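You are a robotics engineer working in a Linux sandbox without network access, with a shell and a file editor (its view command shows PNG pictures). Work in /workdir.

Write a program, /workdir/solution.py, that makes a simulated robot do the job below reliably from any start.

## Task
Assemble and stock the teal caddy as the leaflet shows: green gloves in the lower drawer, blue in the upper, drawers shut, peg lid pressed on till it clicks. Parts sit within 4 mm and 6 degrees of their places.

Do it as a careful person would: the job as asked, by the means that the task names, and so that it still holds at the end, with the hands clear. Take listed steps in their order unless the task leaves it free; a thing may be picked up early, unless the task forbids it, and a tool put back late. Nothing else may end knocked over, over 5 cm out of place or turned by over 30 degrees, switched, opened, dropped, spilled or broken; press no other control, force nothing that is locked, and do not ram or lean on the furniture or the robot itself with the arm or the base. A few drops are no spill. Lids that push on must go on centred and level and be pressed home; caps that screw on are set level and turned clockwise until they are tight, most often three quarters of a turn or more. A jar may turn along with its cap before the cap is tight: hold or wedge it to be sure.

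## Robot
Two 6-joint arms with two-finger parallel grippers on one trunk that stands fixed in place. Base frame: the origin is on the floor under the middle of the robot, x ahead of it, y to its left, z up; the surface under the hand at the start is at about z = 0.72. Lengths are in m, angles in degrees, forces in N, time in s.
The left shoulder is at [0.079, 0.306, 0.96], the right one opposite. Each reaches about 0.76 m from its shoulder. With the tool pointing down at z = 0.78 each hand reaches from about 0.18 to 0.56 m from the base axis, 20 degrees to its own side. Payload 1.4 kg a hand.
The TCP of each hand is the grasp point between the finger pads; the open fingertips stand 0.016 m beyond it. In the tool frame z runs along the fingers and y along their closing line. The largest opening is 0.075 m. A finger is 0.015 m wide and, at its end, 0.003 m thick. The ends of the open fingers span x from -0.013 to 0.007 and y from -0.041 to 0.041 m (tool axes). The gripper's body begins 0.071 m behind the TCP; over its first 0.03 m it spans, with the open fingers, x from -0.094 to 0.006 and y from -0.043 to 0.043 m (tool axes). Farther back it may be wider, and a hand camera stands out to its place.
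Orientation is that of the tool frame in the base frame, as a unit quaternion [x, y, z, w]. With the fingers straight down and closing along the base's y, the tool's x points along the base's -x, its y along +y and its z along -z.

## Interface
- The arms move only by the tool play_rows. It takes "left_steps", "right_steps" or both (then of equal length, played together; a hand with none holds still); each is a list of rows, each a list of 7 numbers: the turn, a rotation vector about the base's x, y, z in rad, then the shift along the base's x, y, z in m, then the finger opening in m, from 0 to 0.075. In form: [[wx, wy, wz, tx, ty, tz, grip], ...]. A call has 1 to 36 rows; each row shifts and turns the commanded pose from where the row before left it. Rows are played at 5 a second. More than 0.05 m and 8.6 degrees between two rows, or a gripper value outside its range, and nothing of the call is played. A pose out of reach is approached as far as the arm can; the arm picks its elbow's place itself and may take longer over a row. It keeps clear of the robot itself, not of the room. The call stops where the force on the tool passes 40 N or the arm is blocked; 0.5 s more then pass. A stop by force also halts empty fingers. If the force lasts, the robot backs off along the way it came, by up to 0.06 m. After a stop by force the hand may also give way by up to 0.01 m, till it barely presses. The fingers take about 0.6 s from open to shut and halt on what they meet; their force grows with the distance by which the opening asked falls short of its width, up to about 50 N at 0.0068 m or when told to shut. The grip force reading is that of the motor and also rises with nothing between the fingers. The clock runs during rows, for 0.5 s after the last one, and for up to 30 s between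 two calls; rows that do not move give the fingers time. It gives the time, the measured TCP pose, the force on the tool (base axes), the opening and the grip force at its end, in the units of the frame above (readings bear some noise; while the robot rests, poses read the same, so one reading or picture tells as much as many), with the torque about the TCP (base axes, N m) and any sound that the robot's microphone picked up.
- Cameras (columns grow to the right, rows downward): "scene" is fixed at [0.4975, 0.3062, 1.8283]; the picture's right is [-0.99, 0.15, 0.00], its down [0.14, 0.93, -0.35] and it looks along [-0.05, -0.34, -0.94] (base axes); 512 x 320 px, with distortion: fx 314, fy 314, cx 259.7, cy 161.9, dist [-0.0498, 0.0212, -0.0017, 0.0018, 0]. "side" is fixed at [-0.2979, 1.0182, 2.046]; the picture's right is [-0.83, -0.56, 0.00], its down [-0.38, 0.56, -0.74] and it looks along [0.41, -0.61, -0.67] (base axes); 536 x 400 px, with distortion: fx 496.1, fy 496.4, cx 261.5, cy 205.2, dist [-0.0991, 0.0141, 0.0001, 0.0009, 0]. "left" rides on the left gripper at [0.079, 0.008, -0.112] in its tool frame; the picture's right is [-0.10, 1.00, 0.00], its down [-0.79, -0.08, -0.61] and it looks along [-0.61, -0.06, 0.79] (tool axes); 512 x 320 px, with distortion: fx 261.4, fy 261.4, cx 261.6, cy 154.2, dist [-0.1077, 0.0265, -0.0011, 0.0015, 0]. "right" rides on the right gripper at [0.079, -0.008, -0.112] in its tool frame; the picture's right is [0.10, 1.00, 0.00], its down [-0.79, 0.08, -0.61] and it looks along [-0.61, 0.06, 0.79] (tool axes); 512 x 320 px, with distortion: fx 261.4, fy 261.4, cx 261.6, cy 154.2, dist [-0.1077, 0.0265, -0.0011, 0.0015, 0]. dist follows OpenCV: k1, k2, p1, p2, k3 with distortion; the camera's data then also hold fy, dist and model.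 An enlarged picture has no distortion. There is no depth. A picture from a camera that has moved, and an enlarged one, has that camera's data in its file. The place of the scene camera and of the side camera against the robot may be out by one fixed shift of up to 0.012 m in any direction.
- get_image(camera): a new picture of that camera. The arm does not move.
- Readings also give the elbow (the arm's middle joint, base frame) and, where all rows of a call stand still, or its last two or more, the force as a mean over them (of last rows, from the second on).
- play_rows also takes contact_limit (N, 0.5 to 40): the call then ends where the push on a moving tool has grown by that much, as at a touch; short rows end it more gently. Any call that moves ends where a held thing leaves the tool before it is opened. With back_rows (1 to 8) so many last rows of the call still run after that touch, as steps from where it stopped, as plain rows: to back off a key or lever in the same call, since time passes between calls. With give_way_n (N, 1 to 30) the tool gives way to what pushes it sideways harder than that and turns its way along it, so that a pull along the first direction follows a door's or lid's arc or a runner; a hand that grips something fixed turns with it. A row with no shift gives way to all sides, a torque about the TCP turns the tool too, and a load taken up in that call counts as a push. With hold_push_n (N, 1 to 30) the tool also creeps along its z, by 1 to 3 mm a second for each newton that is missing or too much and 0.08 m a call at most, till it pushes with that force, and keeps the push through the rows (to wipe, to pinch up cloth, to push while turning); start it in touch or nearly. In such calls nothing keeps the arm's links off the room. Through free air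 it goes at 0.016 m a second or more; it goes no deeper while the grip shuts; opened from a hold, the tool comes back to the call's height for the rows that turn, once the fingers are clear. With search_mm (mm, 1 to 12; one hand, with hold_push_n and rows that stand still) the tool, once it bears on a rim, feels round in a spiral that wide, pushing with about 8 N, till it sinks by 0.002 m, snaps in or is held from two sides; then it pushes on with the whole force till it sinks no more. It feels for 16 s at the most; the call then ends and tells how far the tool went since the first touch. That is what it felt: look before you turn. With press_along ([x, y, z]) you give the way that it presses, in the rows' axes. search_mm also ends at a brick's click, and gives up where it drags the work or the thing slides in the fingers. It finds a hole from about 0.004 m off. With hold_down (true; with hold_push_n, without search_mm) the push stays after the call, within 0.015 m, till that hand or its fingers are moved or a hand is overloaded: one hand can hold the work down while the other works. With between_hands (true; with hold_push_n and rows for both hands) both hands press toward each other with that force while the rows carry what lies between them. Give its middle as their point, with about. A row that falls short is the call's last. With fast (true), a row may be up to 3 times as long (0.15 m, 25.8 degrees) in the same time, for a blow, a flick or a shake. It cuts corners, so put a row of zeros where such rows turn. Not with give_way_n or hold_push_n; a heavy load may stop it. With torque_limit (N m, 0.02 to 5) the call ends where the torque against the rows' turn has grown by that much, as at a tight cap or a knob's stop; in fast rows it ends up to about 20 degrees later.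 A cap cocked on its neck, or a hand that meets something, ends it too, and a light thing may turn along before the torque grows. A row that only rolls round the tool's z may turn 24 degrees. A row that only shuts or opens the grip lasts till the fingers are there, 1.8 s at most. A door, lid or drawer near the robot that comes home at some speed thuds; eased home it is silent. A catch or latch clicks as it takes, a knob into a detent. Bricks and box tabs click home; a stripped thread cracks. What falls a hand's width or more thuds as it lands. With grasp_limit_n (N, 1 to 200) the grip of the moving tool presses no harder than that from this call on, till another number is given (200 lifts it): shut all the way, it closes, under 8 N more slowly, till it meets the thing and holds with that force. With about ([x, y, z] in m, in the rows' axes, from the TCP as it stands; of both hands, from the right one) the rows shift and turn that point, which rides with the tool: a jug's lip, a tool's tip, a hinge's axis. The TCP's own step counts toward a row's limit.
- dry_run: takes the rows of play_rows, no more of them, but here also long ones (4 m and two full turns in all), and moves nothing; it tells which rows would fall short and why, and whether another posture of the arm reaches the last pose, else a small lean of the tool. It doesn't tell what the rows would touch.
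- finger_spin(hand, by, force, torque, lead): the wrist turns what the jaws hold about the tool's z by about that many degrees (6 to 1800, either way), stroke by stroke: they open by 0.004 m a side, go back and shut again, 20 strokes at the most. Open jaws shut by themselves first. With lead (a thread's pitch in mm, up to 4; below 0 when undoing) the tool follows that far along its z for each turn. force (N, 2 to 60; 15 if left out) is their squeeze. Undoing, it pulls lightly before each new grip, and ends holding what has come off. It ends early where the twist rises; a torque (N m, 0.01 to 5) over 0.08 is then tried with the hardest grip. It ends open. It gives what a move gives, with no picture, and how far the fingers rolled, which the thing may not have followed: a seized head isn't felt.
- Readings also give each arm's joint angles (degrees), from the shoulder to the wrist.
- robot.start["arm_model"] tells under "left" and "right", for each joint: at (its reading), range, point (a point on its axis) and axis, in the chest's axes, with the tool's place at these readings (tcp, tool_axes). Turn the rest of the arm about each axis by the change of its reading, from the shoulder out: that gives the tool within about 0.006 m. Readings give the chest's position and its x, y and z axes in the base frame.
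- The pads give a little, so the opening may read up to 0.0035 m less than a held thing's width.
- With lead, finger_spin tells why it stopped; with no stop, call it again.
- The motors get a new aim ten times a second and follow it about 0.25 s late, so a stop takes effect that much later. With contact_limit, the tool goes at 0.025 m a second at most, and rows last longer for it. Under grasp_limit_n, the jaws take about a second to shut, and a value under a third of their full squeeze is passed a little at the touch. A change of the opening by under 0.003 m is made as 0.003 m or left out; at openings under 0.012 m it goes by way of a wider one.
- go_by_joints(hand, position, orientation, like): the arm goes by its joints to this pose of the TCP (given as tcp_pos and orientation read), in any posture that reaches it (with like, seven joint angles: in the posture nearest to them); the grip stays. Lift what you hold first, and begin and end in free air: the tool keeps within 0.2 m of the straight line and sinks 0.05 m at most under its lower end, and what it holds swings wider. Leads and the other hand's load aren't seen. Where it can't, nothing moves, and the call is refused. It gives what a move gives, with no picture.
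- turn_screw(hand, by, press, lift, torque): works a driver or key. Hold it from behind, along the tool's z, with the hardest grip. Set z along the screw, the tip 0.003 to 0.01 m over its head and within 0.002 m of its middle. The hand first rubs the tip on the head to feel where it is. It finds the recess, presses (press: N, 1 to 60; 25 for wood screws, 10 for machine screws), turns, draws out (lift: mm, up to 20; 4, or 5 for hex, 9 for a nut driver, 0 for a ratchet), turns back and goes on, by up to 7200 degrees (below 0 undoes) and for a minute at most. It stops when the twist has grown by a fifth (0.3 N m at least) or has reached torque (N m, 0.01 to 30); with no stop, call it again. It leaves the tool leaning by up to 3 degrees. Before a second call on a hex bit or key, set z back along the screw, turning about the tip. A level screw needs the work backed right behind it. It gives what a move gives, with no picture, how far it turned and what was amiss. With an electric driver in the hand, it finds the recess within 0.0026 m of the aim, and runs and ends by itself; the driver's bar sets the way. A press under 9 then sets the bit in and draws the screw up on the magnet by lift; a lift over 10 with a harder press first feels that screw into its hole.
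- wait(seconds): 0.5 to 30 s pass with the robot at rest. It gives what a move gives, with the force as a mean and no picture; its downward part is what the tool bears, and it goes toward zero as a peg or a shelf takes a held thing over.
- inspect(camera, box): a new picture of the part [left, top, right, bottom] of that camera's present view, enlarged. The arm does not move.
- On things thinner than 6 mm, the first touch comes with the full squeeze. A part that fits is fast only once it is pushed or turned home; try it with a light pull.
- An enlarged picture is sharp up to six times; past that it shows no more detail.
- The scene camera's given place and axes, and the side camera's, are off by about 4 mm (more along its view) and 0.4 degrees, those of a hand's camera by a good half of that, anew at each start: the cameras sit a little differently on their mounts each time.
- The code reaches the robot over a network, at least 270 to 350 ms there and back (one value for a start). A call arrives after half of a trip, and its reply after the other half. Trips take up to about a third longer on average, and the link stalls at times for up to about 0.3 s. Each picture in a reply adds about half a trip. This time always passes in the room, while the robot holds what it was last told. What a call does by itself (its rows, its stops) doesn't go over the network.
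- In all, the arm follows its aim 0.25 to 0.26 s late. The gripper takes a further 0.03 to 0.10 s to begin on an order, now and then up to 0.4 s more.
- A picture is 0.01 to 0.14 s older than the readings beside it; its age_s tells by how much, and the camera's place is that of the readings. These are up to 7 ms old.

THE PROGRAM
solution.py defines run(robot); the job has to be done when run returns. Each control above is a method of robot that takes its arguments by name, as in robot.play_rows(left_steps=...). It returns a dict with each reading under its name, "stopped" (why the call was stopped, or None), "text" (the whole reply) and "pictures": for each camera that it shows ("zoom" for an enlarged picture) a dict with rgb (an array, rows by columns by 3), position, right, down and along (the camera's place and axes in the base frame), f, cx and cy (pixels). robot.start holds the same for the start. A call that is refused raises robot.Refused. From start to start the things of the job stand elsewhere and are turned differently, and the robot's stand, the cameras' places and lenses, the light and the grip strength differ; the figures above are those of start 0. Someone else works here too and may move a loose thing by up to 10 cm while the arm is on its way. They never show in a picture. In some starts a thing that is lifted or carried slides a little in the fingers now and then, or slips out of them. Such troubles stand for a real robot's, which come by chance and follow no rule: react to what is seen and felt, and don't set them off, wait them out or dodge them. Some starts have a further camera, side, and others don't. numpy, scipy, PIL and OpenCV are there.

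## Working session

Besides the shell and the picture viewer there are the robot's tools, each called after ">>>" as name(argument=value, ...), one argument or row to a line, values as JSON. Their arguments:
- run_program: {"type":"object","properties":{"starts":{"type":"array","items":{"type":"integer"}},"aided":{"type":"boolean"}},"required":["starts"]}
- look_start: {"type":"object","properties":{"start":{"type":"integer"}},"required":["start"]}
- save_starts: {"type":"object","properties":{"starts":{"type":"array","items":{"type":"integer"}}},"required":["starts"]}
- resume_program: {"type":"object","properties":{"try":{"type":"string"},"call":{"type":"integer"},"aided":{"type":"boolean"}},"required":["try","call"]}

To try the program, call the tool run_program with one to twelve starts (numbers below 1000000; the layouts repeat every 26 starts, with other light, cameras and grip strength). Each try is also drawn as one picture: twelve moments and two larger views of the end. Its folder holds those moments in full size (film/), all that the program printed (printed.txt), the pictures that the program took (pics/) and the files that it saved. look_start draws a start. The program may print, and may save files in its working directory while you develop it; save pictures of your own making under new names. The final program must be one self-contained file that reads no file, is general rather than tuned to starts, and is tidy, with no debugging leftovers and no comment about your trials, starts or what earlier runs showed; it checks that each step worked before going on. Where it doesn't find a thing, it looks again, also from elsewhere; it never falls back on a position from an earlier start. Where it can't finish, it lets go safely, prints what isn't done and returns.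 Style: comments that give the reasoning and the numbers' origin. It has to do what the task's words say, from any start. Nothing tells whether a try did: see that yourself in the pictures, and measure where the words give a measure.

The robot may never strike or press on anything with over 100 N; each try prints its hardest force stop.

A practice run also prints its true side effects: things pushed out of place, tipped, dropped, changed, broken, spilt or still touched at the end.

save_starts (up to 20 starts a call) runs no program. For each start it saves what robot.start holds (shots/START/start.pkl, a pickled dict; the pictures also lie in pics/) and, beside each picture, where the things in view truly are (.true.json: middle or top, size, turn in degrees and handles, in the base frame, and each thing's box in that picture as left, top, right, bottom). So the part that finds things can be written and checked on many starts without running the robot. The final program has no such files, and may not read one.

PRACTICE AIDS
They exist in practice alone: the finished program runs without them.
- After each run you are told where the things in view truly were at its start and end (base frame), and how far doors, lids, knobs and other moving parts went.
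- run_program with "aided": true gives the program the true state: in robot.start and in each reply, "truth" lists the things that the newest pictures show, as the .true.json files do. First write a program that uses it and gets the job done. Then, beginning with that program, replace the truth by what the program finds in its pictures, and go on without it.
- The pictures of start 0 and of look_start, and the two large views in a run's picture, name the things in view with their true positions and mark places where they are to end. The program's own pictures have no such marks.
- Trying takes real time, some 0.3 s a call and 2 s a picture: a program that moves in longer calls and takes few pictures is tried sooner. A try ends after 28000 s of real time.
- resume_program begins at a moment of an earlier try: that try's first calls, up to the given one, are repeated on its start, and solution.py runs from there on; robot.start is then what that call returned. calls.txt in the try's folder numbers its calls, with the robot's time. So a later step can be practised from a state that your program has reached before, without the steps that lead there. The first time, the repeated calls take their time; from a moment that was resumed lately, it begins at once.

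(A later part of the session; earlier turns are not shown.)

```bash
cd /workdir && cat src/job.py
```

```text
# ---------------------------------------------------------------- the ways to fit a part

class Fitting:
    """Brings a part to its seat. Offsets are poses of the part in the seat's frame."""

    LEAD = np.eye(4)
    # How far (mm, degrees) a part may be seen to sit from its seat along and about each axis.
    LEEWAY = [7, 7, 5, 8, 8, 180]

    def __init__(self, bench, step, arm, part, grasp, width, seat, offsets):
        self.bench, self.step, self.arm, self.part, self.grasp, self.width = bench, step, arm, part, grasp, width
        self.seat, self.offsets, self.last = seat, offsets, offsets[-1]

    @staticmethod
    def ways(step):
        """The ways to end the step, each as a cost, a turn of the seat, and the offsets that the hand has to reach."""
        turns = range(0, 360, 10) if YAWS[step.kind] == [0] else (0, 180)
        return [(0.3 * (yaw != 0), turn(z=yaw), [shift(0, 0, 70), np.eye(4)]) for yaw in turns]

    def carry_out(self):
        bench, arm, part = self.bench, self.arm, self.part
        arm.heard = ''
        bench.use(arm, bench.watcher)
        self.watch()
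        if not arm.held:
            bench.pick(arm, part, self.grasp, self.width)
        try:
            self.insert()
        except Trouble:
            self.withdraw()
            raise
        bench.let_go(arm, bench.caddy)
        self.leave()
        self.check()

    def watch(self):
        poses = [self.bench.caddy.world() @ self.seat @ T for T in (*self.offsets[:2], self.last)]
        self.bench.watch(self.arm, self.part, poses[1], [T @ self.grasp for T in [self.part.world()] + poses])

    def tool(self, offset):
        return self.bench.caddy.world() @ self.seat @ offset @ inv(self.part.local)

    def offset(self):
        return inv(self.bench.caddy.world() @ self.seat) @ self.part.world()

    def error(self, offset):
        """The part's shift (mm) and turn (degrees) from this offset, at the end that leads."""
        return twist_between(offset @ self.LEAD, self.offset() @ self.LEAD) * np.repeat([1000, 180 / math.pi], 3)

    def see(self):
        self.bench.look(self.arm, self.part, self.bench.caddy)
        note('  at', self.error(np.eye(4)), 'in hand', tw(np.eye(4), self.part.local @ self.grasp), true_of(self.part))  #dev

    def go(self, *offsets, pace=3, free=False):
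        self.bench.go(self.arm, *map(self.tool, offsets), pace=pace, learn=Arm.LAG * free)

    def arrive(self, offset):
        self.bench.travel(self.arm, self.tool(offset))
        self.see()

    def steer(self, offset, within):
        """Goes to an offset in free air and looks, till the part is within these errors of it."""
        for _ in range(4):
            if (np.abs(self.error(offset)) < within).all():
                break
            self.go(offset, pace=4, free=True)
            self.see()

    def clear_height(self):
        """How far over its seat the part is above all that stands round it (mm)."""
        seat = self.bench.caddy.world() @ self.seat
        return 1000 * self.bench.relief().rise([seat], self.part.skin(), 7)[0]

    def insert(self):
        """The part is first steered above the bin's walls, which are 62 mm high, and looked at again on its way down.

        It is let go 2 mm over the floor: as a floor takes its weight, the soft wrist swings it forward by up to 5 mm.
        """
        last = max(1000 * self.last[2, 3], 2)
        top = max(self.clear_height(), last + 5, 67 - 1000 * self.seat[2, 3])
        self.arrive(shift(0, 0, top + 20))
        for height, within in [(top, 2)] + [(h, 3) for h in (50, 14) if last + 8 < h < top - 8] + [(last, 1.5)]:
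            self.steer(shift(0, 0, height), [within, within, 2 * within, 2, 2, 180])
            if self.error(shift(0, 0, height))[2] > 6:
                raise Trouble('the part rests on something above its place')

    def withdraw(self):
        """Frees the part, so that the hand can rise with it."""

    def leave(self):
        self.bench.go(self.arm, shift(0, 0, 35) @ self.arm.tool.world(), pace=6)

    def is_seen(self):
        """Looks for the part at its seat; where it is hidden or doesn't fit, also from two better places."""
        bench, arm, part, views = self.bench, self.arm, self.part, None
        for k in 0, 6, None:
            bench.belief.put(part, self.seat, bench.caddy, spreads(1, 1))
            hits = bench.glance(arm, part, bench.caddy).get(part, [])
            note('check', self.step.name, self.error(np.eye(4)), f'{support(hits):.2f}/{len(hits)}', true_of(part))  #dev
            if len(hits) >= TELLING and support(hits) > bench.belief.bar + 0.05:
                return True
            if k is not None:
                bench.use(arm)
                views = views or bench.views(arm, part, bench.caddy.world() @ self.seat)[0]
                bench.travel(arm, views[k % len(views)])
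        return False

    def sits_right(self):
        return (np.abs(self.error(np.eye(4))) < self.LEEWAY).all()

    def check(self):
        """A part that isn't seen is searched for on the tray next; one that sits badly is taken up again."""
        if not self.is_seen():
            self.bench.lose(self.part)
            raise Trouble('the part is not seen in its place')
        if not self.sits_right():
            raise Trouble('the part does not sit right')


class Gloves(Fitting):
    """The hand is wider than the tower, so it lets the bundle go as low as it gets. Anywhere on the drawer's floor will do."""

    LEEWAY = [20, 20, 10, 15, 15, 180]

    @staticmethod
    def ways(step):
        return [(0.1 * (yaw != 0) + h / 30, turn(z=yaw), [shift(0, 0, 110 - 1000 * step.seat[2, 3]), shift(0, 0, h)])
                for yaw in (0, 180) for h in range(0, 73, 4)]

    def watch(self):
        self.bench.use(self.arm)


class Plate(Fitting):
    """A divider has 1 mm of play each way. Its far corner goes in first and finds the far wall by touch."""

    LEEWAY = [3.5, 3, 3, 6, 4, 4]

    @staticmethod
    def ways(step):
        """At full stretch the long one is leant toward the robot, set as deep as its play allows, and left to slide down."""
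        near, _, ribs = step.heights
        leans = [(0, 0)] + [(4, ribs - 14), (7, ribs - 8)] * (step.kind == 'long')
        return [(0.3 * (lean > 0) + lean / 15, np.eye(4), [shift(x, 0, z) @ turn(x=-lean) for x, z in ((-8, near + 20), (0, ribs), (0, last))])
                for lean, last in leans]

    def at(self, along, across, height, pitch=0.0):
        half = 1000 * self.part.high[0]
        return shift(along - half, across, height) @ pose(self.last[:3, :3]) @ turn(y=pitch) @ shift(half, 0, 0)

    def feet(self):
        """The two lower corners in the seat's frame (mm)."""
        return 1000 * apply(self.offset(), [(self.part.low[0], 0, 0), (self.part.high[0], 0, 0)])

    def sink(self, height, pitch, below):
        """Goes down to this height; while the plate stays on a wall or rib, rubs it round till it drops in."""
        self.go(self.at(1, 0, height, pitch), pace=2.5)
        for radius in 1.5, 2.5, 3.5, None:
            self.see()
            if self.feet()[:, 2].max() < below:
                return np.abs(self.feet()[:, 1]).max() < 3
            if radius:
                note('  rub', radius)  #dev
                turns = np.arange(17) * math.pi / 4
                self.go(*[self.at(0.5 + 0.6 * radius * math.sin(a / 2), radius * math.sin(a), height, pitch) for a in turns], pace=5)
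        return False

    def insert(self):
        near, far, ribs = self.step.heights
        last = 1000 * self.last[2, 3]
        # The far corner has to be 4 mm under the far wall's top while the near one is 4 mm over the near wall's.
        pitch = max(1.5, math.degrees((near + 8 - far) / (2000 * self.part.high[0])))
        self.arrive(self.at(-9, 0, near + 20))
        for _ in range(3):
            self.steer(self.at(-5, 0, near + 4, pitch), [2.5, 1, 2.5, 1, 1, 0.8])
            self.go(self.at(1.5, 0, near + 3, pitch), self.at(1.5, 0, near - 2, min(pitch, 3)), pace=2)
            if self.sink(ribs - 8, 0.5, ribs - 4) and self.sink(last - 2.5, 0, last + 3.5):
                return
            self.go(self.at(0, 0, near + 6), pace=4)
        raise Trouble('the divider does not go into its slots')

    def withdraw(self):
        near = self.step.heights[0]
        if self.arm.is_holding() and self.feet()[:, 2].min() < near + 10 and np.abs(self.error(np.eye(4))[:2]).max() < 15:
            self.go(self.at(0, 0, near + 6), self.at(-9, 0, near + 20), pace=4)


class Drawer(Fitting):
    """A drawer has 2 mm of play to each side, and the lower one 2.5 mm in height: too little to aim at.

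    So it comes askew and its right corner goes in first, clear of wall and rail. Then floor and wall guide it.
    """

    LEAD, LEEWAY = shift(73, 0, 0), [3, 3.5, 3, 4, 4, 4]
    # This far out the middle of its nose is at the tower's mouth. Askew by so many degrees, its corner is 6.5 mm farther on.
    MOUTH, SKEW = -147, 8
    # The part of the tray that it sweeps, in the caddy's frame.
    LANE = Solid([(x, y, z) for x, y in ((-75, 25), (-75, 136), (-232, 114), (-232, 5)) for z in (0, 3)], WHITE)

    @classmethod
    def at(cls, x, y, height, skew=0.0, pitch=0.0):
        return shift(x, y, height) @ cls.LEAD @ turn(z=skew) @ turn(y=pitch) @ inv(cls.LEAD)

    @classmethod
    def ways(cls, step):
        return [(0, np.eye(4), [cls.at(cls.MOUTH + x, y, height, cls.SKEW, 1.5) for x, y, height in ((-16, 10, 30), (-12, 10, 3), (1, -4, 0))]
                 + [np.eye(4)])]

    def is_in(self):
        x, y, z = self.error(np.eye(4))[:3]
        return x > self.MOUTH + 9 and abs(y) < 6 and abs(z) < 8

    def enter(self):
        """The soft arm is led 3 mm past the floor and 6 mm past the wall, which takes about half a newton."""
        lift, rest = self.step.heights
        skewed = lambda x, y, height, pitch=1.5: self.at(self.MOUTH + x, y, height, self.SKEW, pitch)
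        self.arrive(skewed(-18, 10, lift + 20, 4))
        for _ in range(3):
            self.steer(skewed(-12, 10, lift), [3, 2.5, 3, 1, 1.5, 1.5])
            self.go(skewed(1.5, 10, lift), pace=3, free=True)
            self.see()
            if self.error(skewed(0, 10, lift))[0] < -2:
                self.go(skewed(3, 10, lift), pace=3)
            self.go(skewed(2, 10, rest), skewed(2, -8, rest), self.at(self.MOUTH + 14, -8, rest, self.SKEW - 3, 1),
                    self.at(self.MOUTH + 30, -2, 0, 0, 0.5), pace=2.5)
            self.see()
            if self.is_in():
                return
            self.go(skewed(-14, 0, lift), pace=4)
        raise Trouble('the drawer does not go into the tower')

    def insert(self):
        if not self.is_in():
            self.enter()
        for x in -60, -10, 1, 2.5:
            if self.error(np.eye(4))[0] < min(x, -1.2):
                self.go(self.at(x, 0, 0.6), pace=5)
                self.see()

    def withdraw(self):
        if self.arm.is_holding() and self.MOUTH - 10 < self.error(np.eye(4))[0] and abs(self.error(np.eye(4))[1:3]).max() < 15:
            self.go(self.at(self.MOUTH - 14, 0, 0.8), pace=5)

    def leave(self):
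        back = self.bench.caddy.world()[:3, :3] @ (-15, 0, 25)
        self.bench.go(self.arm, shift(*back) @ self.arm.tool.world(), pace=5)


class Lid(Fitting):
    @staticmethod
    def ways(step):
        return [(0.3 * (yaw != 0), turn(z=yaw), [shift(0, 0, 50), shift(0, 0, 10), np.eye(4)]) for yaw in (0, 180)]

    def insert(self):
        """Its plug has half a millimetre of play. While that stays on the rim, 4.5 mm high, it is drawn across its place."""
        self.arrive(shift(0, 0, 30))
        for force in 17, 20, 23:
            self.steer(shift(0, 0, 10), [1.2, 1.2, 3, 0.8, 0.8, 0.7])
            self.go(shift(0, 0, -3), pace=2)
            for _ in range(3):
                self.see()
                x, y, z = self.error(np.eye(4))[:3]
                if z < 3.2 and math.hypot(x, y) < 2:
                    break
                self.go(*[shift(-0.7 * x + a, -0.7 * y + b, 0) for a, b in ((0, 0), (2, 2), (-2, 2), (-2, -2), (2, -2))], shift(0, 0, -3), pace=2)
            self.arm.press(np.array([0, 0, -force]))
            if 'snap' in self.arm.heard:
                return
        raise Trouble('the lid does not click')

    def check(self):
        """The click tells more than a picture, and a lid that has clicked must not be pulled at."""
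        if 'snap' in self.arm.heard:
            return self.bench.belief.put(self.part, self.seat, self.bench.caddy, spreads(0.5, 0.3))
        super().check()
        raise Trouble('the lid has not clicked')


# ---------------------------------------------------------------- the leaflet

class Step:
    def __init__(self, name, kind, seat, fitting=Fitting, heights=()):
        self.name, self.kind, self.seat, self.fitting, self.heights = name, kind, seat, fitting, heights


# Seats are in the caddy's frame. A divider's heights over its seat: the near wall, the far wall, the highest ribs.
# A drawer's: as its corner goes in, and as it moves over to the wall (the upper one has to stay above the rail).
STEPS = [
    Step('the long divider', 'long', shift(0, -51, 3) @ turn(z=90), Plate, (56.4, 101.5, 45.6)),
    Step('the back divider', 'short', shift(37, -51, 3), Plate, (58, 58.6, 34)),
    Step('the front right divider', 'short', shift(-37, -77, 3), Plate, (36.3, 58, 28)),
    Step('the front left divider', 'short', shift(-37, -25, 3), Plate, (36.3, 58, 28)),
    Step('the lower drawer', 'drawer', shift(-0.7, 77.5, 3), Drawer, (7, -3)),
    Step('the green gloves', 'green', shift(-1, 77.5, 6), Gloves),
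    Step('the upper drawer', 'drawer', shift(-0.7, 77.5, 52.7), Drawer, (10, 10)),
    Step('the blue gloves', 'blue', shift(-1, 77.5, 55.7), Gloves),
    Step('the peg lid', 'lid', shift(0, 77.5, 100), Lid),
    Step('the tape roll', 'tape', shift(0, 77.5, 107.6)),
    Step('the purple gauze roll', 'purple', shift(-37, -103, 3)),
    Step('the yellow tub', 'yellow', shift(-37, -51, 3)),
    Step('the brown bottle', 'brown', shift(-37, 1, 3)),
    Step('the red carton', 'red', shift(37, -90, 3)),
    Step('the pink bottle', 'pink', shift(37, -12, 3))]

# The arms work best with the caddy here. For a drawer it is farther off, or the hand's camera would meet the trunk.
HANDY = dict(long=(0.565, -0.03), short=(0.565, -0.03), drawer=(0.585, -0.03))
ATTEMPTS = 6


class Job(Bench):
    def __init__(self, robot):
        super().__init__(robot)
        self.done, self.fitting, self.origin = {}, None, None

    def unfitted(self):
        return [t for t in self.things if all(t is not fitting.part for fitting in self.done.values())]

    def plan(self, step):
        """The best part, arm, grasp and way for a step, as their worth and a fitting."""
        ways, relief = step.fitting.ways(step), self.relief()
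        poses = [[self.caddy.world() @ step.seat @ S @ offset for offset in offsets] for _, S, offsets in ways]
        best = (NO_PLAN, None)
        parts = [t for t in self.unfitted() if t.kind == step.kind]
        # A part that is held, or sits badly in the caddy, has to come first.
        for part, arm in itertools.product([t for t in parts if t.parent] or parts, [a for a in self.arms if a.held] or self.arms):
            value, way, grasp, width = Choice(arm, part, relief).best(poses, [way[0] for way in ways], relief)
            if value > best[0] and self.relief(self.caddy, part).rise(poses[way], part.skin(), 2).max() < 0:
                best = (value, step.fitting(self, step, arm, part, grasp, width, step.seat @ ways[way][1], ways[way][2]))
        return best

    def worth_at(self, thing, place, step):
        """The worth of the best plan for a step, if a thing stood at this place."""
        state = thing.state()
        thing.restore((place, None))
        value = self.plan(step)[0]
        thing.restore(state)
        return value

    def places(self, solids, yaws, spots):
        """Of these spots and turns, those to which the caddy can be slid without these solids touching anything."""
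        relief, here = self.relief(self.caddy), self.caddy.world()
        spots = [T for T in spots if self.is_free(relief, [pose(None, (here[:3, 3] + T[:3, 3]) / 2)], solids[:1], 0)[0]]
        found = []
        for yaw in yaws:
            poses = [T @ turn(z=yaw) for T in spots]
            free = np.flatnonzero(self.is_free(relief, poses, solids, 4))
            spots, found = [spots[i] for i in free], found + [poses[i] for i in free]
        return found

    @staticmethod
    def is_free(relief, poses, solids, gap):
        """For each pose, whether nothing stands on the tray within this gap of the solids' foot."""
        points = skin(solids, 0.004)
        return relief.rise(poses, points[points[:, 2] < 0.001] + (0, 0, 0.002 + gap / 1000), gap) < 0

    def arrange(self, step):
        """Slides the caddy as near to its handy place as it may go, with a free lane before the tower.

        Only a divider may call for another place. The long one stands across the arm, so that the hand can't
        lean out to it unless the caddy is turned.
        """
        floor, here = SHAPES['caddy'][1], self.caddy.world()
        # The caddy may end 50 mm from where it stood.
        spots = [pose(None, X) for X in grid(pose(None, self.origin), 44, 44) if np.linalg.norm(X - self.origin) < 0.0435]
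        place = min(self.places([floor, Drawer.LANE], [0], spots), default=here,
                    key=lambda T: np.linalg.norm((T[:2, 3] - HANDY[step.kind]) * (2, 1)))
        near = (np.abs(here[:2, 3] - place[:2, 3]) < (0.012, 0.02)).all() and abs(heading(here)) < 3
        if near and (step.kind in PLATES or self.is_free(self.relief(self.caddy), [here], [Drawer.LANE], 0)[0]):
            place = here
        if step.kind in PLATES and self.worth_at(self.caddy, place, step) < 0.55:
            others = self.places([floor], range(0, -25, -2) if step.kind == 'long' else [0], spots)
            # The wrist is about 0.17 m behind the divider's middle; what counts is its distance from the shoulder.
            others.sort(key=lambda T: np.linalg.norm(apply(T @ step.seat, (-0.17, 0, 0))[:2] - self.arms[1].chain.point[0, :2]))
            place = max([place, here] + others[:10], key=lambda T: self.worth_at(self.caddy, T, step) + 0.15 * (T is here))
        if place is not here:
            self.slide(place)

    def shunt(self, thing, step):
        """Sets a thing down on a free spot nearby, such that the step can be done. Tells whether there is one."""
        choices = [Choice(arm, thing, self.relief()) for arm in self.arms if thing is arm.held or not (arm.held or thing.is_held())]
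        if not any(len(choice.grasps) for choice in choices):
            return False
        relief = self.relief(thing)
        relief.add(self.caddy.world(), Drawer.LANE)
        spots = sorted(grid(self.tray.world(), 165, 365, 22), key=lambda X: np.linalg.norm(X - thing.world()[:3, 3]))
        places = np.array([pose(None, X) for X in spots])
        places = places[self.is_free(relief, places, thing.solids, 14)]
        places = places[[k * (k + 1) // 2 for k in range(14) if k * (k + 1) // 2 < len(places)]]
        ways, costs = [[shift(0, 0, 50) @ T, T] for T in places], [-self.worth_at(thing, T, step) for T in places]
        value, way, grasp, width, arm = max(((*choice.best(ways, costs, relief), choice.arm) for choice in choices), key=lambda best: best[0])
        if value < NO_PLAN / 2:
            return False
        note('shunt', thing.kind, arm.hand, value, thing.world()[:2, 3] * 1000, 'to', places[way][:2, 3] * 1000, 'at', grasp[:3, 3] * 1000)  #dev
        self.use(arm)
        if not arm.held:
            self.pick(arm, thing, grasp, width)
        self.set_down(arm, places[way])
        return True

    def make_room(self, step):
        """Someone may have moved things so that no grasp serves both to pick the part up and to fit it.

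        Then the part is set elsewhere, or else what stands in its way. Dividers stand only in their holders.
        """
        movable = [t for t in self.unfitted() if t.kind in YAWS and t.kind not in (*PLATES, 'caddy')]
        for thing in sorted(movable, key=lambda t: t.kind != step.kind):
            if (thing.kind == step.kind or self.worth_at(thing, np.eye(4), step) > NO_PLAN) and self.shunt(thing, step):
                return

    def recover(self):
        """Notes what has slipped, gets both hands clear and looks at the whole tray afresh."""
        for arm in self.arms:
            if arm.held:
                arm.set_grip(0)
                if not arm.is_holding():
                    self.lose(arm.held)
            if not arm.held and not arm.parked:
                arm.set_grip(max(arm.opening + 0.007, 0.02))
        before = self.caddy.world()[:3, 3]
        self.survey()
        if self.caddy in self.missing:
            raise Trouble('the caddy is not seen')
        self.origin = self.origin + self.caddy.world()[:3, 3] - before

    def attempt(self, step, last):
        """One try at a step, after the fitting that failed last, if any."""
        if last and (last.part in self.missing or last.part.parent is self.caddy):
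            # What slipped and isn't on the tray may have gone into its place.
            if last.part in self.missing:
                self.missing.remove(last.part)
                self.things.append(last.part)
            with contextlib.suppress(Trouble):
                last.check()
                return last
        if step.kind in HANDY and all(t.parent is not self.caddy for t in self.unfitted()):
            self.arrange(step)
        value, self.fitting = self.plan(step)
        if self.fitting is None:
            self.make_room(step)
            value, self.fitting = self.plan(step)
        if self.fitting is None:
            raise Trouble('the part is not seen, or neither arm can bring it to its place')
        tell_plan(value, self.fitting)  #dev
        self.fitting.carry_out()
        return self.fitting

    def carry_out(self, step):
        self.fitting = None
        for count in range(1, ATTEMPTS + 1):
            # What the scene camera has confirmed may get by with less support: some things show poorly in some light.
            self.belief.bar = BAR - 0.04 * (count - 1)
            try:
                if count > 1:
                    self.recover()
                self.done[step] = self.attempt(step, self.fitting)
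                return
            except Trouble as trouble:
                print(f'Attempt {count} at {step.name}: {trouble}.')
                note('TROUBLE', trouble)  #dev
                checkpoint(self, 'trouble')  #dev
        raise Trouble(f'{step.name} could not be fitted')

    def begin(self):
        self.find_tray()
        for _ in range(3):
            if self.missing:
                self.survey()
        for arm in self.arms:
            self.calibrate(arm)
        self.origin = self.caddy.world()[:3, 3]

    def review(self):
        """Later steps may have shaken a drawer open."""
        for step, fitting in list(self.done.items()):
            if step.kind == 'drawer' and fitting.is_seen() and not fitting.sits_right():
                del self.done[step]
                self.carry_out(step)

    def finish(self):
        """Sets down what is still held where it was taken from, and takes both hands away."""
        for arm in self.arms:
            if arm.held:
                with contextlib.suppress(Trouble):
                    self.set_down(arm, arm.source)
            if arm.held:
                self.let_go(arm, None)
        for _ in range(2):
            with contextlib.suppress(Trouble):
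                self.use()


def run(robot):
    job = Job(robot)
    try:
        job.begin()
        for step in STEPS:
            job.carry_out(step)
        job.review()
    except Trouble as trouble:
        print(f'Giving up, since {trouble}. Not done:', ', '.join(step.name for step in STEPS if step not in job.done))
    finally:
        job.finish()
```

```bash
cd /workdir && cat src/bench.py
```

```text
# ---------------------------------------------------------------- finding things and handling them

class Trouble(Exception):
    """Something did not go as planned; another attempt may mend it."""


class Thing(Node):
    def __init__(self, kind):
        super().__init__(np.eye(4), None, SHAPES[kind], 0.003 if kind == 'tray' else 0.0005)
        self.kind, self.holder = kind, None
        self.low, self.high = self.corners().min(0), self.corners().max(0)
        self.round = YAWS.get(kind) == [0]

    def slack(self, mm=30, degrees=20):
        """Doubt about a thing: one on the tray stays level and at its height, and a round one has no turn to tell."""
        rise, tilt = (0.15, 0.07) if self.parent is None else (mm, degrees)
        return spreads([mm, mm, rise], [tilt, tilt, 0.01 if self.round else degrees])

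    def skin(self):
        return skin(self.solids, 0.004)

    def is_held(self):
        return not (self.parent is None or isinstance(self.parent, Thing))


def mosaic(tiles):
    """One picture from enlarged parts of the same view."""
    f = tiles[0]['f']
    spans = [(np.array([[0, 0], t['rgb'].shape[1::-1]]) - (t['cx'], t['cy'])) * f / t['f'] for t in tiles]
    low, high = np.min(spans, (0, 1)), np.max(spans, (0, 1))
    rgb = np.zeros(np.r_[(high - low)[::-1], 3].astype(int), np.uint8)
    for tile, span in zip(tiles, spans):
        M = np.c_[np.eye(2) * f / tile['f'], span[0] - low]
        cv2.warpAffine(np.asarray(tile['rgb'], np.uint8), M, rgb.shape[1::-1], rgb, cv2.INTER_LINEAR, cv2.BORDER_TRANSPARENT)
    return dict(rgb=rgb, f=f, cx=-low[0], cy=-low[1])


def grid(T, x, y, step=4):
    """Places up to x and y mm from the middle of T."""
    return apply(T, np.array(np.meshgrid(np.arange(-x, x, step), np.arange(-y, y, step), [0])).reshape(3, -1).T / 1000)


def on_tray(T):
    return pose(None, (*T[:2, 3], TRAY_Z)) @ turn(z=heading(T))


# What lies on the tray, coloured and large things first, with the turns (degrees) in which each looks different.
YAWS = dict(caddy=range(0, 360, 4), green=range(-90, 90, 9), blue=range(-90, 90, 9), red=range(-90, 90, 10),
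            tape=[0], pink=[0], yellow=[0], purple=[0], brown=[0],
            drawer=range(-90, 90, 6), lid=range(-90, 90, 6), long=range(-88, 90, 4), short=range(-90, 90, 9))
COUNTS, PLATES = dict(drawer=2, short=3), ('long', 'short')
# Right sightings are 0.6 to 0.9 alike.
ALIKE = 0.48
# The robot stops an arm whose middle line comes about this near to the other's.
BERTH = 0.145


class Bench:
    """The tray with what stands on it, and the two arms that work there."""

    def __init__(self, robot):
        self.robot, self.belief = robot, Belief()
        self.overhead = self.belief.add(Node(camera_pose(robot.start['pictures']['scene'])), spreads(8, 0.4))
        self.arms = [Arm(robot, self.belief, hand) for hand in ('left', 'right')]
        self.tray = self.new('tray')
        self.tray.local = pose(None, (0.55, 0, TRAY_Z))
        self.things, self.missing = [], [self.new(kind) for kind in YAWS for _ in range(COUNTS.get(kind, 1))]
        self.caddy = self.missing[0]
        self.watcher, self.berth = None, BERTH

    def new(self, kind):
        thing = Thing(kind)
        return self.belief.add(thing, thing.slack())

    def scene(self):
        return [self.tray] + self.things + [arm.tool for arm in self.arms]

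    def standing(self):
        return [t for t in self.things if not t.is_held()]

    def loose(self):
        """What stands on the tray itself."""
        return [t for t in self.things if t.parent is None and t.kind in YAWS]

    def relief(self, *without):
        return Relief([self.tray] + [t for t in self.standing() if t not in without and t.parent not in without], self.tray)

    # ---- looking from above

    def sightings(self, picture, thing):
        """Where on the free part of the tray a thing might stand, each turned to fit best."""
        places, stances = self.vacant(grid(self.tray.world(), 185, 385)), [turn(z=yaw) for yaw in YAWS[thing.kind]]
        poses = candidates(picture, thing, [self.tray] + [t for t in self.things if t.parent is thing], places, stances)
        found = []
        # Only its small handle tells a drawer's front from its back.
        for T in poses + [T @ turn(z=180) for T in poses if thing.kind == 'drawer']:
            best = Sighting(picture, thing, T, self.scene())
            for degrees in (3, -3, 1.2, -1.2) * (not thing.round):
                while best.likeness > ALIKE / 2:
                    other = Sighting(picture, thing, turned(best.pose, degrees), self.scene())
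                    if other.strength <= best.strength:
                        break
                    best = other
            found.append(best)
        return found

    def adopt(self, thing, T):
        """The camera's error is nearly the same for a thing and for the tray under it."""
        self.belief.put(thing, inv(self.tray.world()) @ T, self.tray, thing.slack(3, 1.5))
        self.belief.rehang(thing, None)
        self.missing.remove(thing)
        self.things.append(thing)
        if thing.kind in PLATES and thing.holder is None:
            holder = thing.holder = self.new(thing.kind + '_holder')
            self.belief.put(holder, np.eye(4), thing, spreads([1, 0.3, 0.1], 0.3))
            self.belief.rehang(holder, None)
            self.things.append(holder)

    def vacant(self, places):
        """Those of the places on which nothing stands."""
        for t in self.loose():
            X = apply(inv(t.world()), places)
            places = places[~((X > t.low - 0.008) & (X < t.high + 0.008))[:, :2].all(1)]
        return places

    def find_tray(self):
        self.use()
        for _ in range(3):
            self.view = Picture(self.robot.get_image(camera='scene')['pictures']['scene'], self.overhead)
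            saved, fits = self.belief.save(), []
            for T in candidates(self.view, self.tray, [], grid(pose(None, (0.55, 0, TRAY_Z)), 200, 300), [turn(z=yaw) for yaw in range(-30, 31, 2)]):
                self.belief.put(self.tray, T, None, self.tray.slack())
                fits.append((support(self.belief.fit([self.view], [self.tray], self.scene(), (6, 4, 3))[self.tray]), self.belief.save()))
                self.belief.restore(saved)
            score, state = max(fits, key=lambda fit: fit[0], default=(0, None))
            if score > SEEN:
                return self.belief.restore(state)
        raise Trouble('the parts tray is not seen')

    def overview(self):
        """The tray from the scene camera, in tiles enlarged three times: about a pixel a millimetre."""
        self.use()
        uv = self.view.project(apply(self.tray.world(), list(itertools.product((-0.2, 0.2), (-0.4, 0.4), (0, 0.1)))))
        low, high, size = np.maximum(uv.min(0), 0), np.minimum(uv.max(0), self.view.size), self.view.size // 3
        corners = [np.linspace(min(a, b - s), b - s, math.ceil((b - a) / (0.93 * s))) for a, b, s in zip(low, high, size)]
        boxes = [np.r_[corner, corner + size].astype(int).tolist() for corner in itertools.product(*corners)]
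        picture = Picture(mosaic([self.robot.inspect(camera='scene', box=b)['pictures']['zoom'] for b in boxes]), self.overhead)
        picture.detail = detail(picture.rgb)
        return picture

    def lose(self, thing):
        self.belief.rehang(thing, None)
        self.things.remove(thing)
        self.missing.append(thing)

    def survey(self):
        """Checks that everything is where it is believed to be, and searches the tray for what is not."""
        picture = self.overview()
        self.belief.register([picture], [self.tray], self.scene())
        for sighting in [Sighting(picture, thing, thing.world(), self.scene()) for thing in self.loose()]:
            if sighting.likeness > ALIKE and apart(sighting.pose, sighting.thing.world())[0] < 7:
                sighting.claim()
            else:
                note('lost', sighting.thing.kind, sighting.likeness, apart(sighting.pose, sighting.thing.world())[0])  #dev
                self.lose(sighting.thing)
        # A drawer's wall looks like a divider, so large things come first, and the sighting that explains the most.
        for kinds in set(YAWS) - set(PLATES), YAWS, YAWS:
            found = [s for thing in {t.kind: t for t in self.missing if t.kind in kinds}.values() for s in self.sightings(picture, thing)]
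            while found:
                best = max(found, key=Sighting.weigh)
                found.remove(best)
                thing = next((t for t in self.missing if t.kind == best.thing.kind), None)
                if thing and best.likeness > ALIKE and len(self.vacant(best.pose[None, :3, 3])):
                    self.adopt(thing, best.pose)
                    best.claim()
                    note('found', thing.kind, best.likeness, thing.world()[:2, 3] * 1000, heading(best.pose))  #dev
                elif best.likeness > 0.25:  #dev
                    note('left', best.thing.kind, best.likeness, best.strength)  #dev
        show(self, picture, 'survey')  #dev

    # ---- looking with a hand's camera

    def glance(self, arm, *wanted):
        """Fits the fingers, then what stands, then what is held. The wanted things may have moved a little."""
        belief, arms, pictures, scene, held = self.belief, [arm], [arm.picture()], self.scene(), arm.held
        hits = belief.register(pictures, [arm.tool], scene)
        if self.watcher not in (None, arm) and wanted and wanted[0].parent:
            part = wanted[0]
            arms.append(self.watcher)
            pictures.append(self.watcher.picture(apply(part.world(), list(itertools.product(
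                *zip(part.low - (0.03, 0.03, 0.05), part.high + (0.03, 0.03, 0.015)))))))
        free = [t for t in wanted if t is not held]
        for thing in free:
            belief.loosen(thing, thing.slack(1.5, 1))
        hits.update(belief.register(pictures, self.standing(), scene))
        for thing in free:
            belief.reconsider(hits, [(thing, thing.slack(8, 5))], pictures, [thing], scene)
        belief.reconsider(hits, [(a.joints, a.DOUBT / 2) for a in arms], pictures, self.standing(), scene)
        if held and (len(pictures) > 1 or held.kind not in PLATES):
            # The pads fix a held thing across their faces; along them it may have slid or swung.
            belief.loosen(held, spreads([3, 0.1, 3], [0.1, 5, 0.1]), inv(held.local))
            hits.update(belief.register(pictures, [held], scene))
            belief.reconsider(hits, [(held, spreads([8, 0.5, 8], [1, 10, 1]), inv(held.local))], pictures, [held], scene)
        show(self, pictures, arm.hand, hits)  #dev
        return hits

    def look(self, arm, *wanted):
        """A glance that raises Trouble if a wanted thing isn't where it should show, or another is clearly gone."""
        for thing, hits in self.glance(arm, *wanted).items():
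            # What is held is also felt, and a bystander is fitted less closely, so these get by with less.
            allowance = 0.15 if thing is arm.held else 0 if thing in wanted else 0.2 if thing in self.loose() else 1
            if len(hits) >= TELLING * (1 if thing in wanted else 2) and support(hits) < self.belief.bar - allowance:
                raise Trouble(f'the {thing.kind} is not where it was')

    def views(self, arm, part, T, hiding=(), mark=lambda view, way: 1):
        """Poses of the hand from which its camera shows the part at pose T, best first, and the function that rates them."""
        scene = [Node(T, None, part.solids), *hiding] + [t for t in self.standing() if t is not part]
        points = apply(T, np.random.default_rng(0).permutation(part.skin())[:100])

        def merit(view):
            eye = apply(view, arm.mount[:3, 3])
            distances = np.linalg.norm(points - eye, axis=1)
            rays = (points - eye) / distances[:, None]
            return min(np.mean(cast(eye, rays, scene)[3] == 0), mark(view, rays.mean(0))) - 0.5 * (distances.mean() - 0.34)

        # At a tilt of 68 degrees less its elevation the camera has the part in view below the fingers.
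        views = np.array([pose(None, points.mean(0)) @ turn(z=azimuth) @ turn(y=elevation) @ shift(-distance, 0, 0) @ turn(y=-elevation)
                          @ aim(0, 68 - elevation) @ pose(None, -arm.mount[:3, 3]) for azimuth in range(-90, 91, 10)
                          for elevation in (24, 30, 36, 44, 52, 62) for distance in (340, 400, 460, 530)])
        views = views[arm.ease(views) > 0.3]
        return sorted(views[self.relief().rise(views, self.body(arm), 14) < -0.02], key=merit, reverse=True), merit

    def watch(self, worker, part, T, tools):
        """A hand's camera can't tell a held part's depth, so the other hand is set to see it from the side, near pose T.

        It keeps off the worker's way through these poses of its tool.
        """
        arm = self.arms[worker is self.arms[0]]
        way = [T for a, b in zip([worker.tool.world()] + tools, tools[:2]) for T in self.route(worker, a, b)[::4]]
        bones = np.vstack([worker.bones(tool) for tool in way + tools])

        def mark(view, way):
            gap = np.linalg.norm(arm.bones(view)[:, None] - bones, axis=2).min()
            # A view 30 degrees off the worker's own is good enough.
            return min((gap - self.berth) / 0.03, 2 * abs(way @ tools[-1][:3, 1]))

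        views, merit = self.views(arm, part, T, [Node(tools[-1], None, hand_shape(0.01) + worker.back)], mark)
        if not views or merit(views[0]) < 0.15:
            note('NO WATCHER')  #dev
            return self.use(worker)
        if self.watcher is not arm or merit(arm.tool.world()) < merit(views[0]) - 0.15:
            self.use(arm)
            self.travel(arm, views[0])
            self.look(arm)
        self.watcher = arm
        note('watch', merit(arm.tool.world()), merit(views[0]), arm.tool.world()[:3, 3] * 1000)  #dev

    def calibrate(self, arm):
        """A few looks at the tray from well above it teach the belief the arm's errors."""
        self.use(arm)
        for x, y, z, azimuth, tilt in (-110, 180, 230, 0, 5), (-90, 130, 200, -35, 20), (-60, 200, 190, 20, 30), (-110, 90, 190, 0, 12):
            spot = pose(None, self.tray.world()[:3, 3]) @ shift(x, arm.side * y, z)
            views = [shift(-back, 0, 0) @ spot @ aim(arm.side * azimuth, tilt + back / 4) for back in range(0, 121, 20)]
            with contextlib.suppress(Trouble):
                self.travel(arm, views[np.argmax(np.minimum(arm.ease(views), 0.7))])
            self.look(arm)

    # ---- moving

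    def use(self, *arms):
        """Arms that aren't needed wait beside the trunk, out of the way and out of the scene camera's view."""
        for arm in self.arms:
            if arm not in arms and not arm.parked:
                self.travel(arm, pose(None, (0.2, arm.side * 0.45, 0.96)) @ aim(arm.side * 45, 10))
                arm.parked, self.watcher = True, None

    def body(self, arm):
        """Points all over the hand and what it holds, in the tool's frame."""
        points = arm.skin(max(arm.grip, arm.opening))
        return np.vstack([points, apply(arm.held.local, arm.held.skin())]) if arm.held else points

    def route(self, arm, start, goal):
        """Poses that pass over everything, along the arc that the joints describe or, where that is better, inside it."""
        relief, body = self.relief(), self.body(arm)
        a, b = arm.chain.inverse([start, goal])[0]
        shares = np.linspace(0, 1, 3 + int(np.abs(b - a).max() / 0.03))
        arc = [start] + [arm.chain.forward(a + (b - a) * s) for s in shares[1:-1]] + [goal]
        routes = []
        for gap, inward in itertools.product((14, 7), (0, 25, 50, 90)):
            poses = [shift(-inward * math.sin(math.pi * s), 0, 0) @ T for s, T in zip(shares, arc)]
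            rises = np.maximum(relief.rise(poses, body, gap) + 0.008, 0)
            rises = np.max([rises, np.r_[rises[1:], 0], np.r_[0, rises[:-1]]], 0)
            rises = np.minimum(np.maximum.accumulate(rises), np.maximum.accumulate(rises[::-1])[::-1])
            poses = [shift(0, 0, 1000 * rise) @ T for rise, T in zip(rises, poses)]
            # The smaller gap is only for where the arm can't rise high enough for the larger one.
            routes.append((rises.max() + inward / 4000 + 0.15 * (gap < 14) + 2 * max(0.05 - arm.ease(poses).min(), 0), poses))
        return min(routes, key=lambda route: route[0])[1]

    def travel(self, arm, goal):
        """Up, across and down."""
        if arm.adrift:
            arm.move(shift(0, 0, 25) @ arm.tool.world(), pace=6)
        start = arm.tool.world()
        poses = self.route(arm, start, goal)
        note('  route top', 1000 * max(T[2, 3] for T in poses), 'ease', arm.ease(poses).min())  #dev
        # Each corner is named twice, so that the lagging arm doesn't cut it.
        up, down = line(start, poses[0], 14), line(poses[-1], goal, 12)
        self.go(arm, *up, *poses[:-1:3], poses[-1], poses[-1], *down, pace=34)

    def go(self, arm, *goals, **options):
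        if max(apart(arm.tool.world(), T)[0] for T in goals) > 0.3 or len(goals) > 1:
            stopped = arm.move(*goals, **options)
            if stopped:
                self.berth += 0.02 * ('other arm' in stopped)
                raise Trouble(f'the {arm.hand} arm was stopped: {stopped}')

    def seize(self, arm, part, grasp, width):
        """Comes down on a part in steps, looking at each, and shuts the fingers on it."""
        relief = self.relief()
        arm.grip = max(openings(width), key=lambda opening: min(relief.room(part.world() @ grasp[None], arm.skin(opening))[0], 0.3))
        self.travel(arm, shift(0, 0, 45) @ part.world() @ grasp)
        self.look(arm, part)
        arm.settle(shift(0, 0, 40) @ part.world() @ grasp, 10)
        self.go(arm, shift(0, 0, 22) @ part.world() @ grasp, pace=7)
        self.look(arm, part)
        arm.settle(shift(0, 0, 20) @ part.world() @ grasp, 6)
        self.go(arm, part.world() @ grasp, pace=5)
        arm.settle(part.world() @ grasp, 1.8)
        arm.set_grip(0, grasp_limit_n=SQUEEZE.get(part.kind, 200))
        arm.width = width
        if not arm.is_holding():
            raise Trouble(f'the fingers shut to {1000 * arm.opening:.1f} mm on the {part.kind}')

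    def pick(self, arm, part, grasp, width):
        self.seize(arm, part, grasp, width)
        arm.source = part.world()
        # The pads centre and square the part; along their faces it lies as the hand happened to meet it.
        slack = twist_between(part.world() @ grasp, arm.tool.world()) * (1, 0, 1, 0, 1, 0)
        self.belief.put(part, inv(nudged(grasp, slack)), arm.tool, spreads([2, 0.3, 2], [0.5, 2, 0.5]), grasp)

    def let_go(self, arm, parent):
        part = arm.held
        self.belief.rehang(part, parent)
        self.belief.loosen(part, spreads(1.5, 1.5))
        arm.release()

    def set_down(self, arm, place):
        part = arm.held
        self.use(arm)
        self.travel(arm, shift(0, 0, 25) @ place @ inv(part.local))
        self.glance(arm, part)
        self.go(arm, place @ inv(part.local), pace=3, learn=0)
        self.let_go(arm, None)
        self.belief.put(part, on_tray(part.world()), None, part.slack(4, 3))
        self.go(arm, shift(0, 0, 35) @ arm.tool.world(), pace=6)

    def slide(self, place):
        """Pulls the caddy over the tray by its middle wall. It is turned at that end of the way where it is to stand askew."""
        caddy = self.caddy
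        square, askew = sorted((caddy.world(), place), key=lambda T: abs(heading(T)))
        legs = [pose(square[:3, :3], askew[:3, 3]), place]
        _, _, grasp, width, arm = max(((*Choice(arm, caddy, self.relief()).best([legs], [0], self.relief(caddy)), arm)
                                       for arm in self.arms if not arm.held), key=lambda option: option[0])
        if grasp is None:
            raise Trouble('neither arm can slide the caddy')
        note('slide', arm.hand, caddy.world()[:2, 3] * 1000, heading(caddy.world()), 'to', place[:2, 3] * 1000, heading(place), 'at', grasp[0, 3] * 1000, 'tilt', math.degrees(math.acos(-grasp[2, 2])))  #dev
        self.use(arm)
        self.seize(arm, caddy, grasp, width)
        for leg in legs:
            for _ in range(3):
                mm, degrees = apart(caddy.world(), leg)
                if mm < 3.5 and degrees < 1.2:
                    break
                hold = inv(caddy.world()) @ arm.tool.world()
                arm.haul(leg @ hold)
                moved = arm.tool.world() @ inv(hold)
                self.belief.put(caddy, on_tray(moved), None, caddy.slack(4, 2))
                self.look(arm, caddy)
                note('  caddy', tw(leg, caddy.world()), 'guess', tw(caddy.world(), moved), true_of('caddy'))  #dev
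        arm.release()
        self.go(arm, shift(0, 0, 35) @ arm.tool.world(), pace=6)
        self.look(arm, caddy)
        note('slid', tw(place, caddy.world()), true_of('caddy'))  #dev


# Things that may give in a grip are held with this many newtons; all others with the full squeeze.
SQUEEZE = dict(green=20, blue=20, red=20, purple=20, yellow=25, tape=25, pink=30, brown=30)
```

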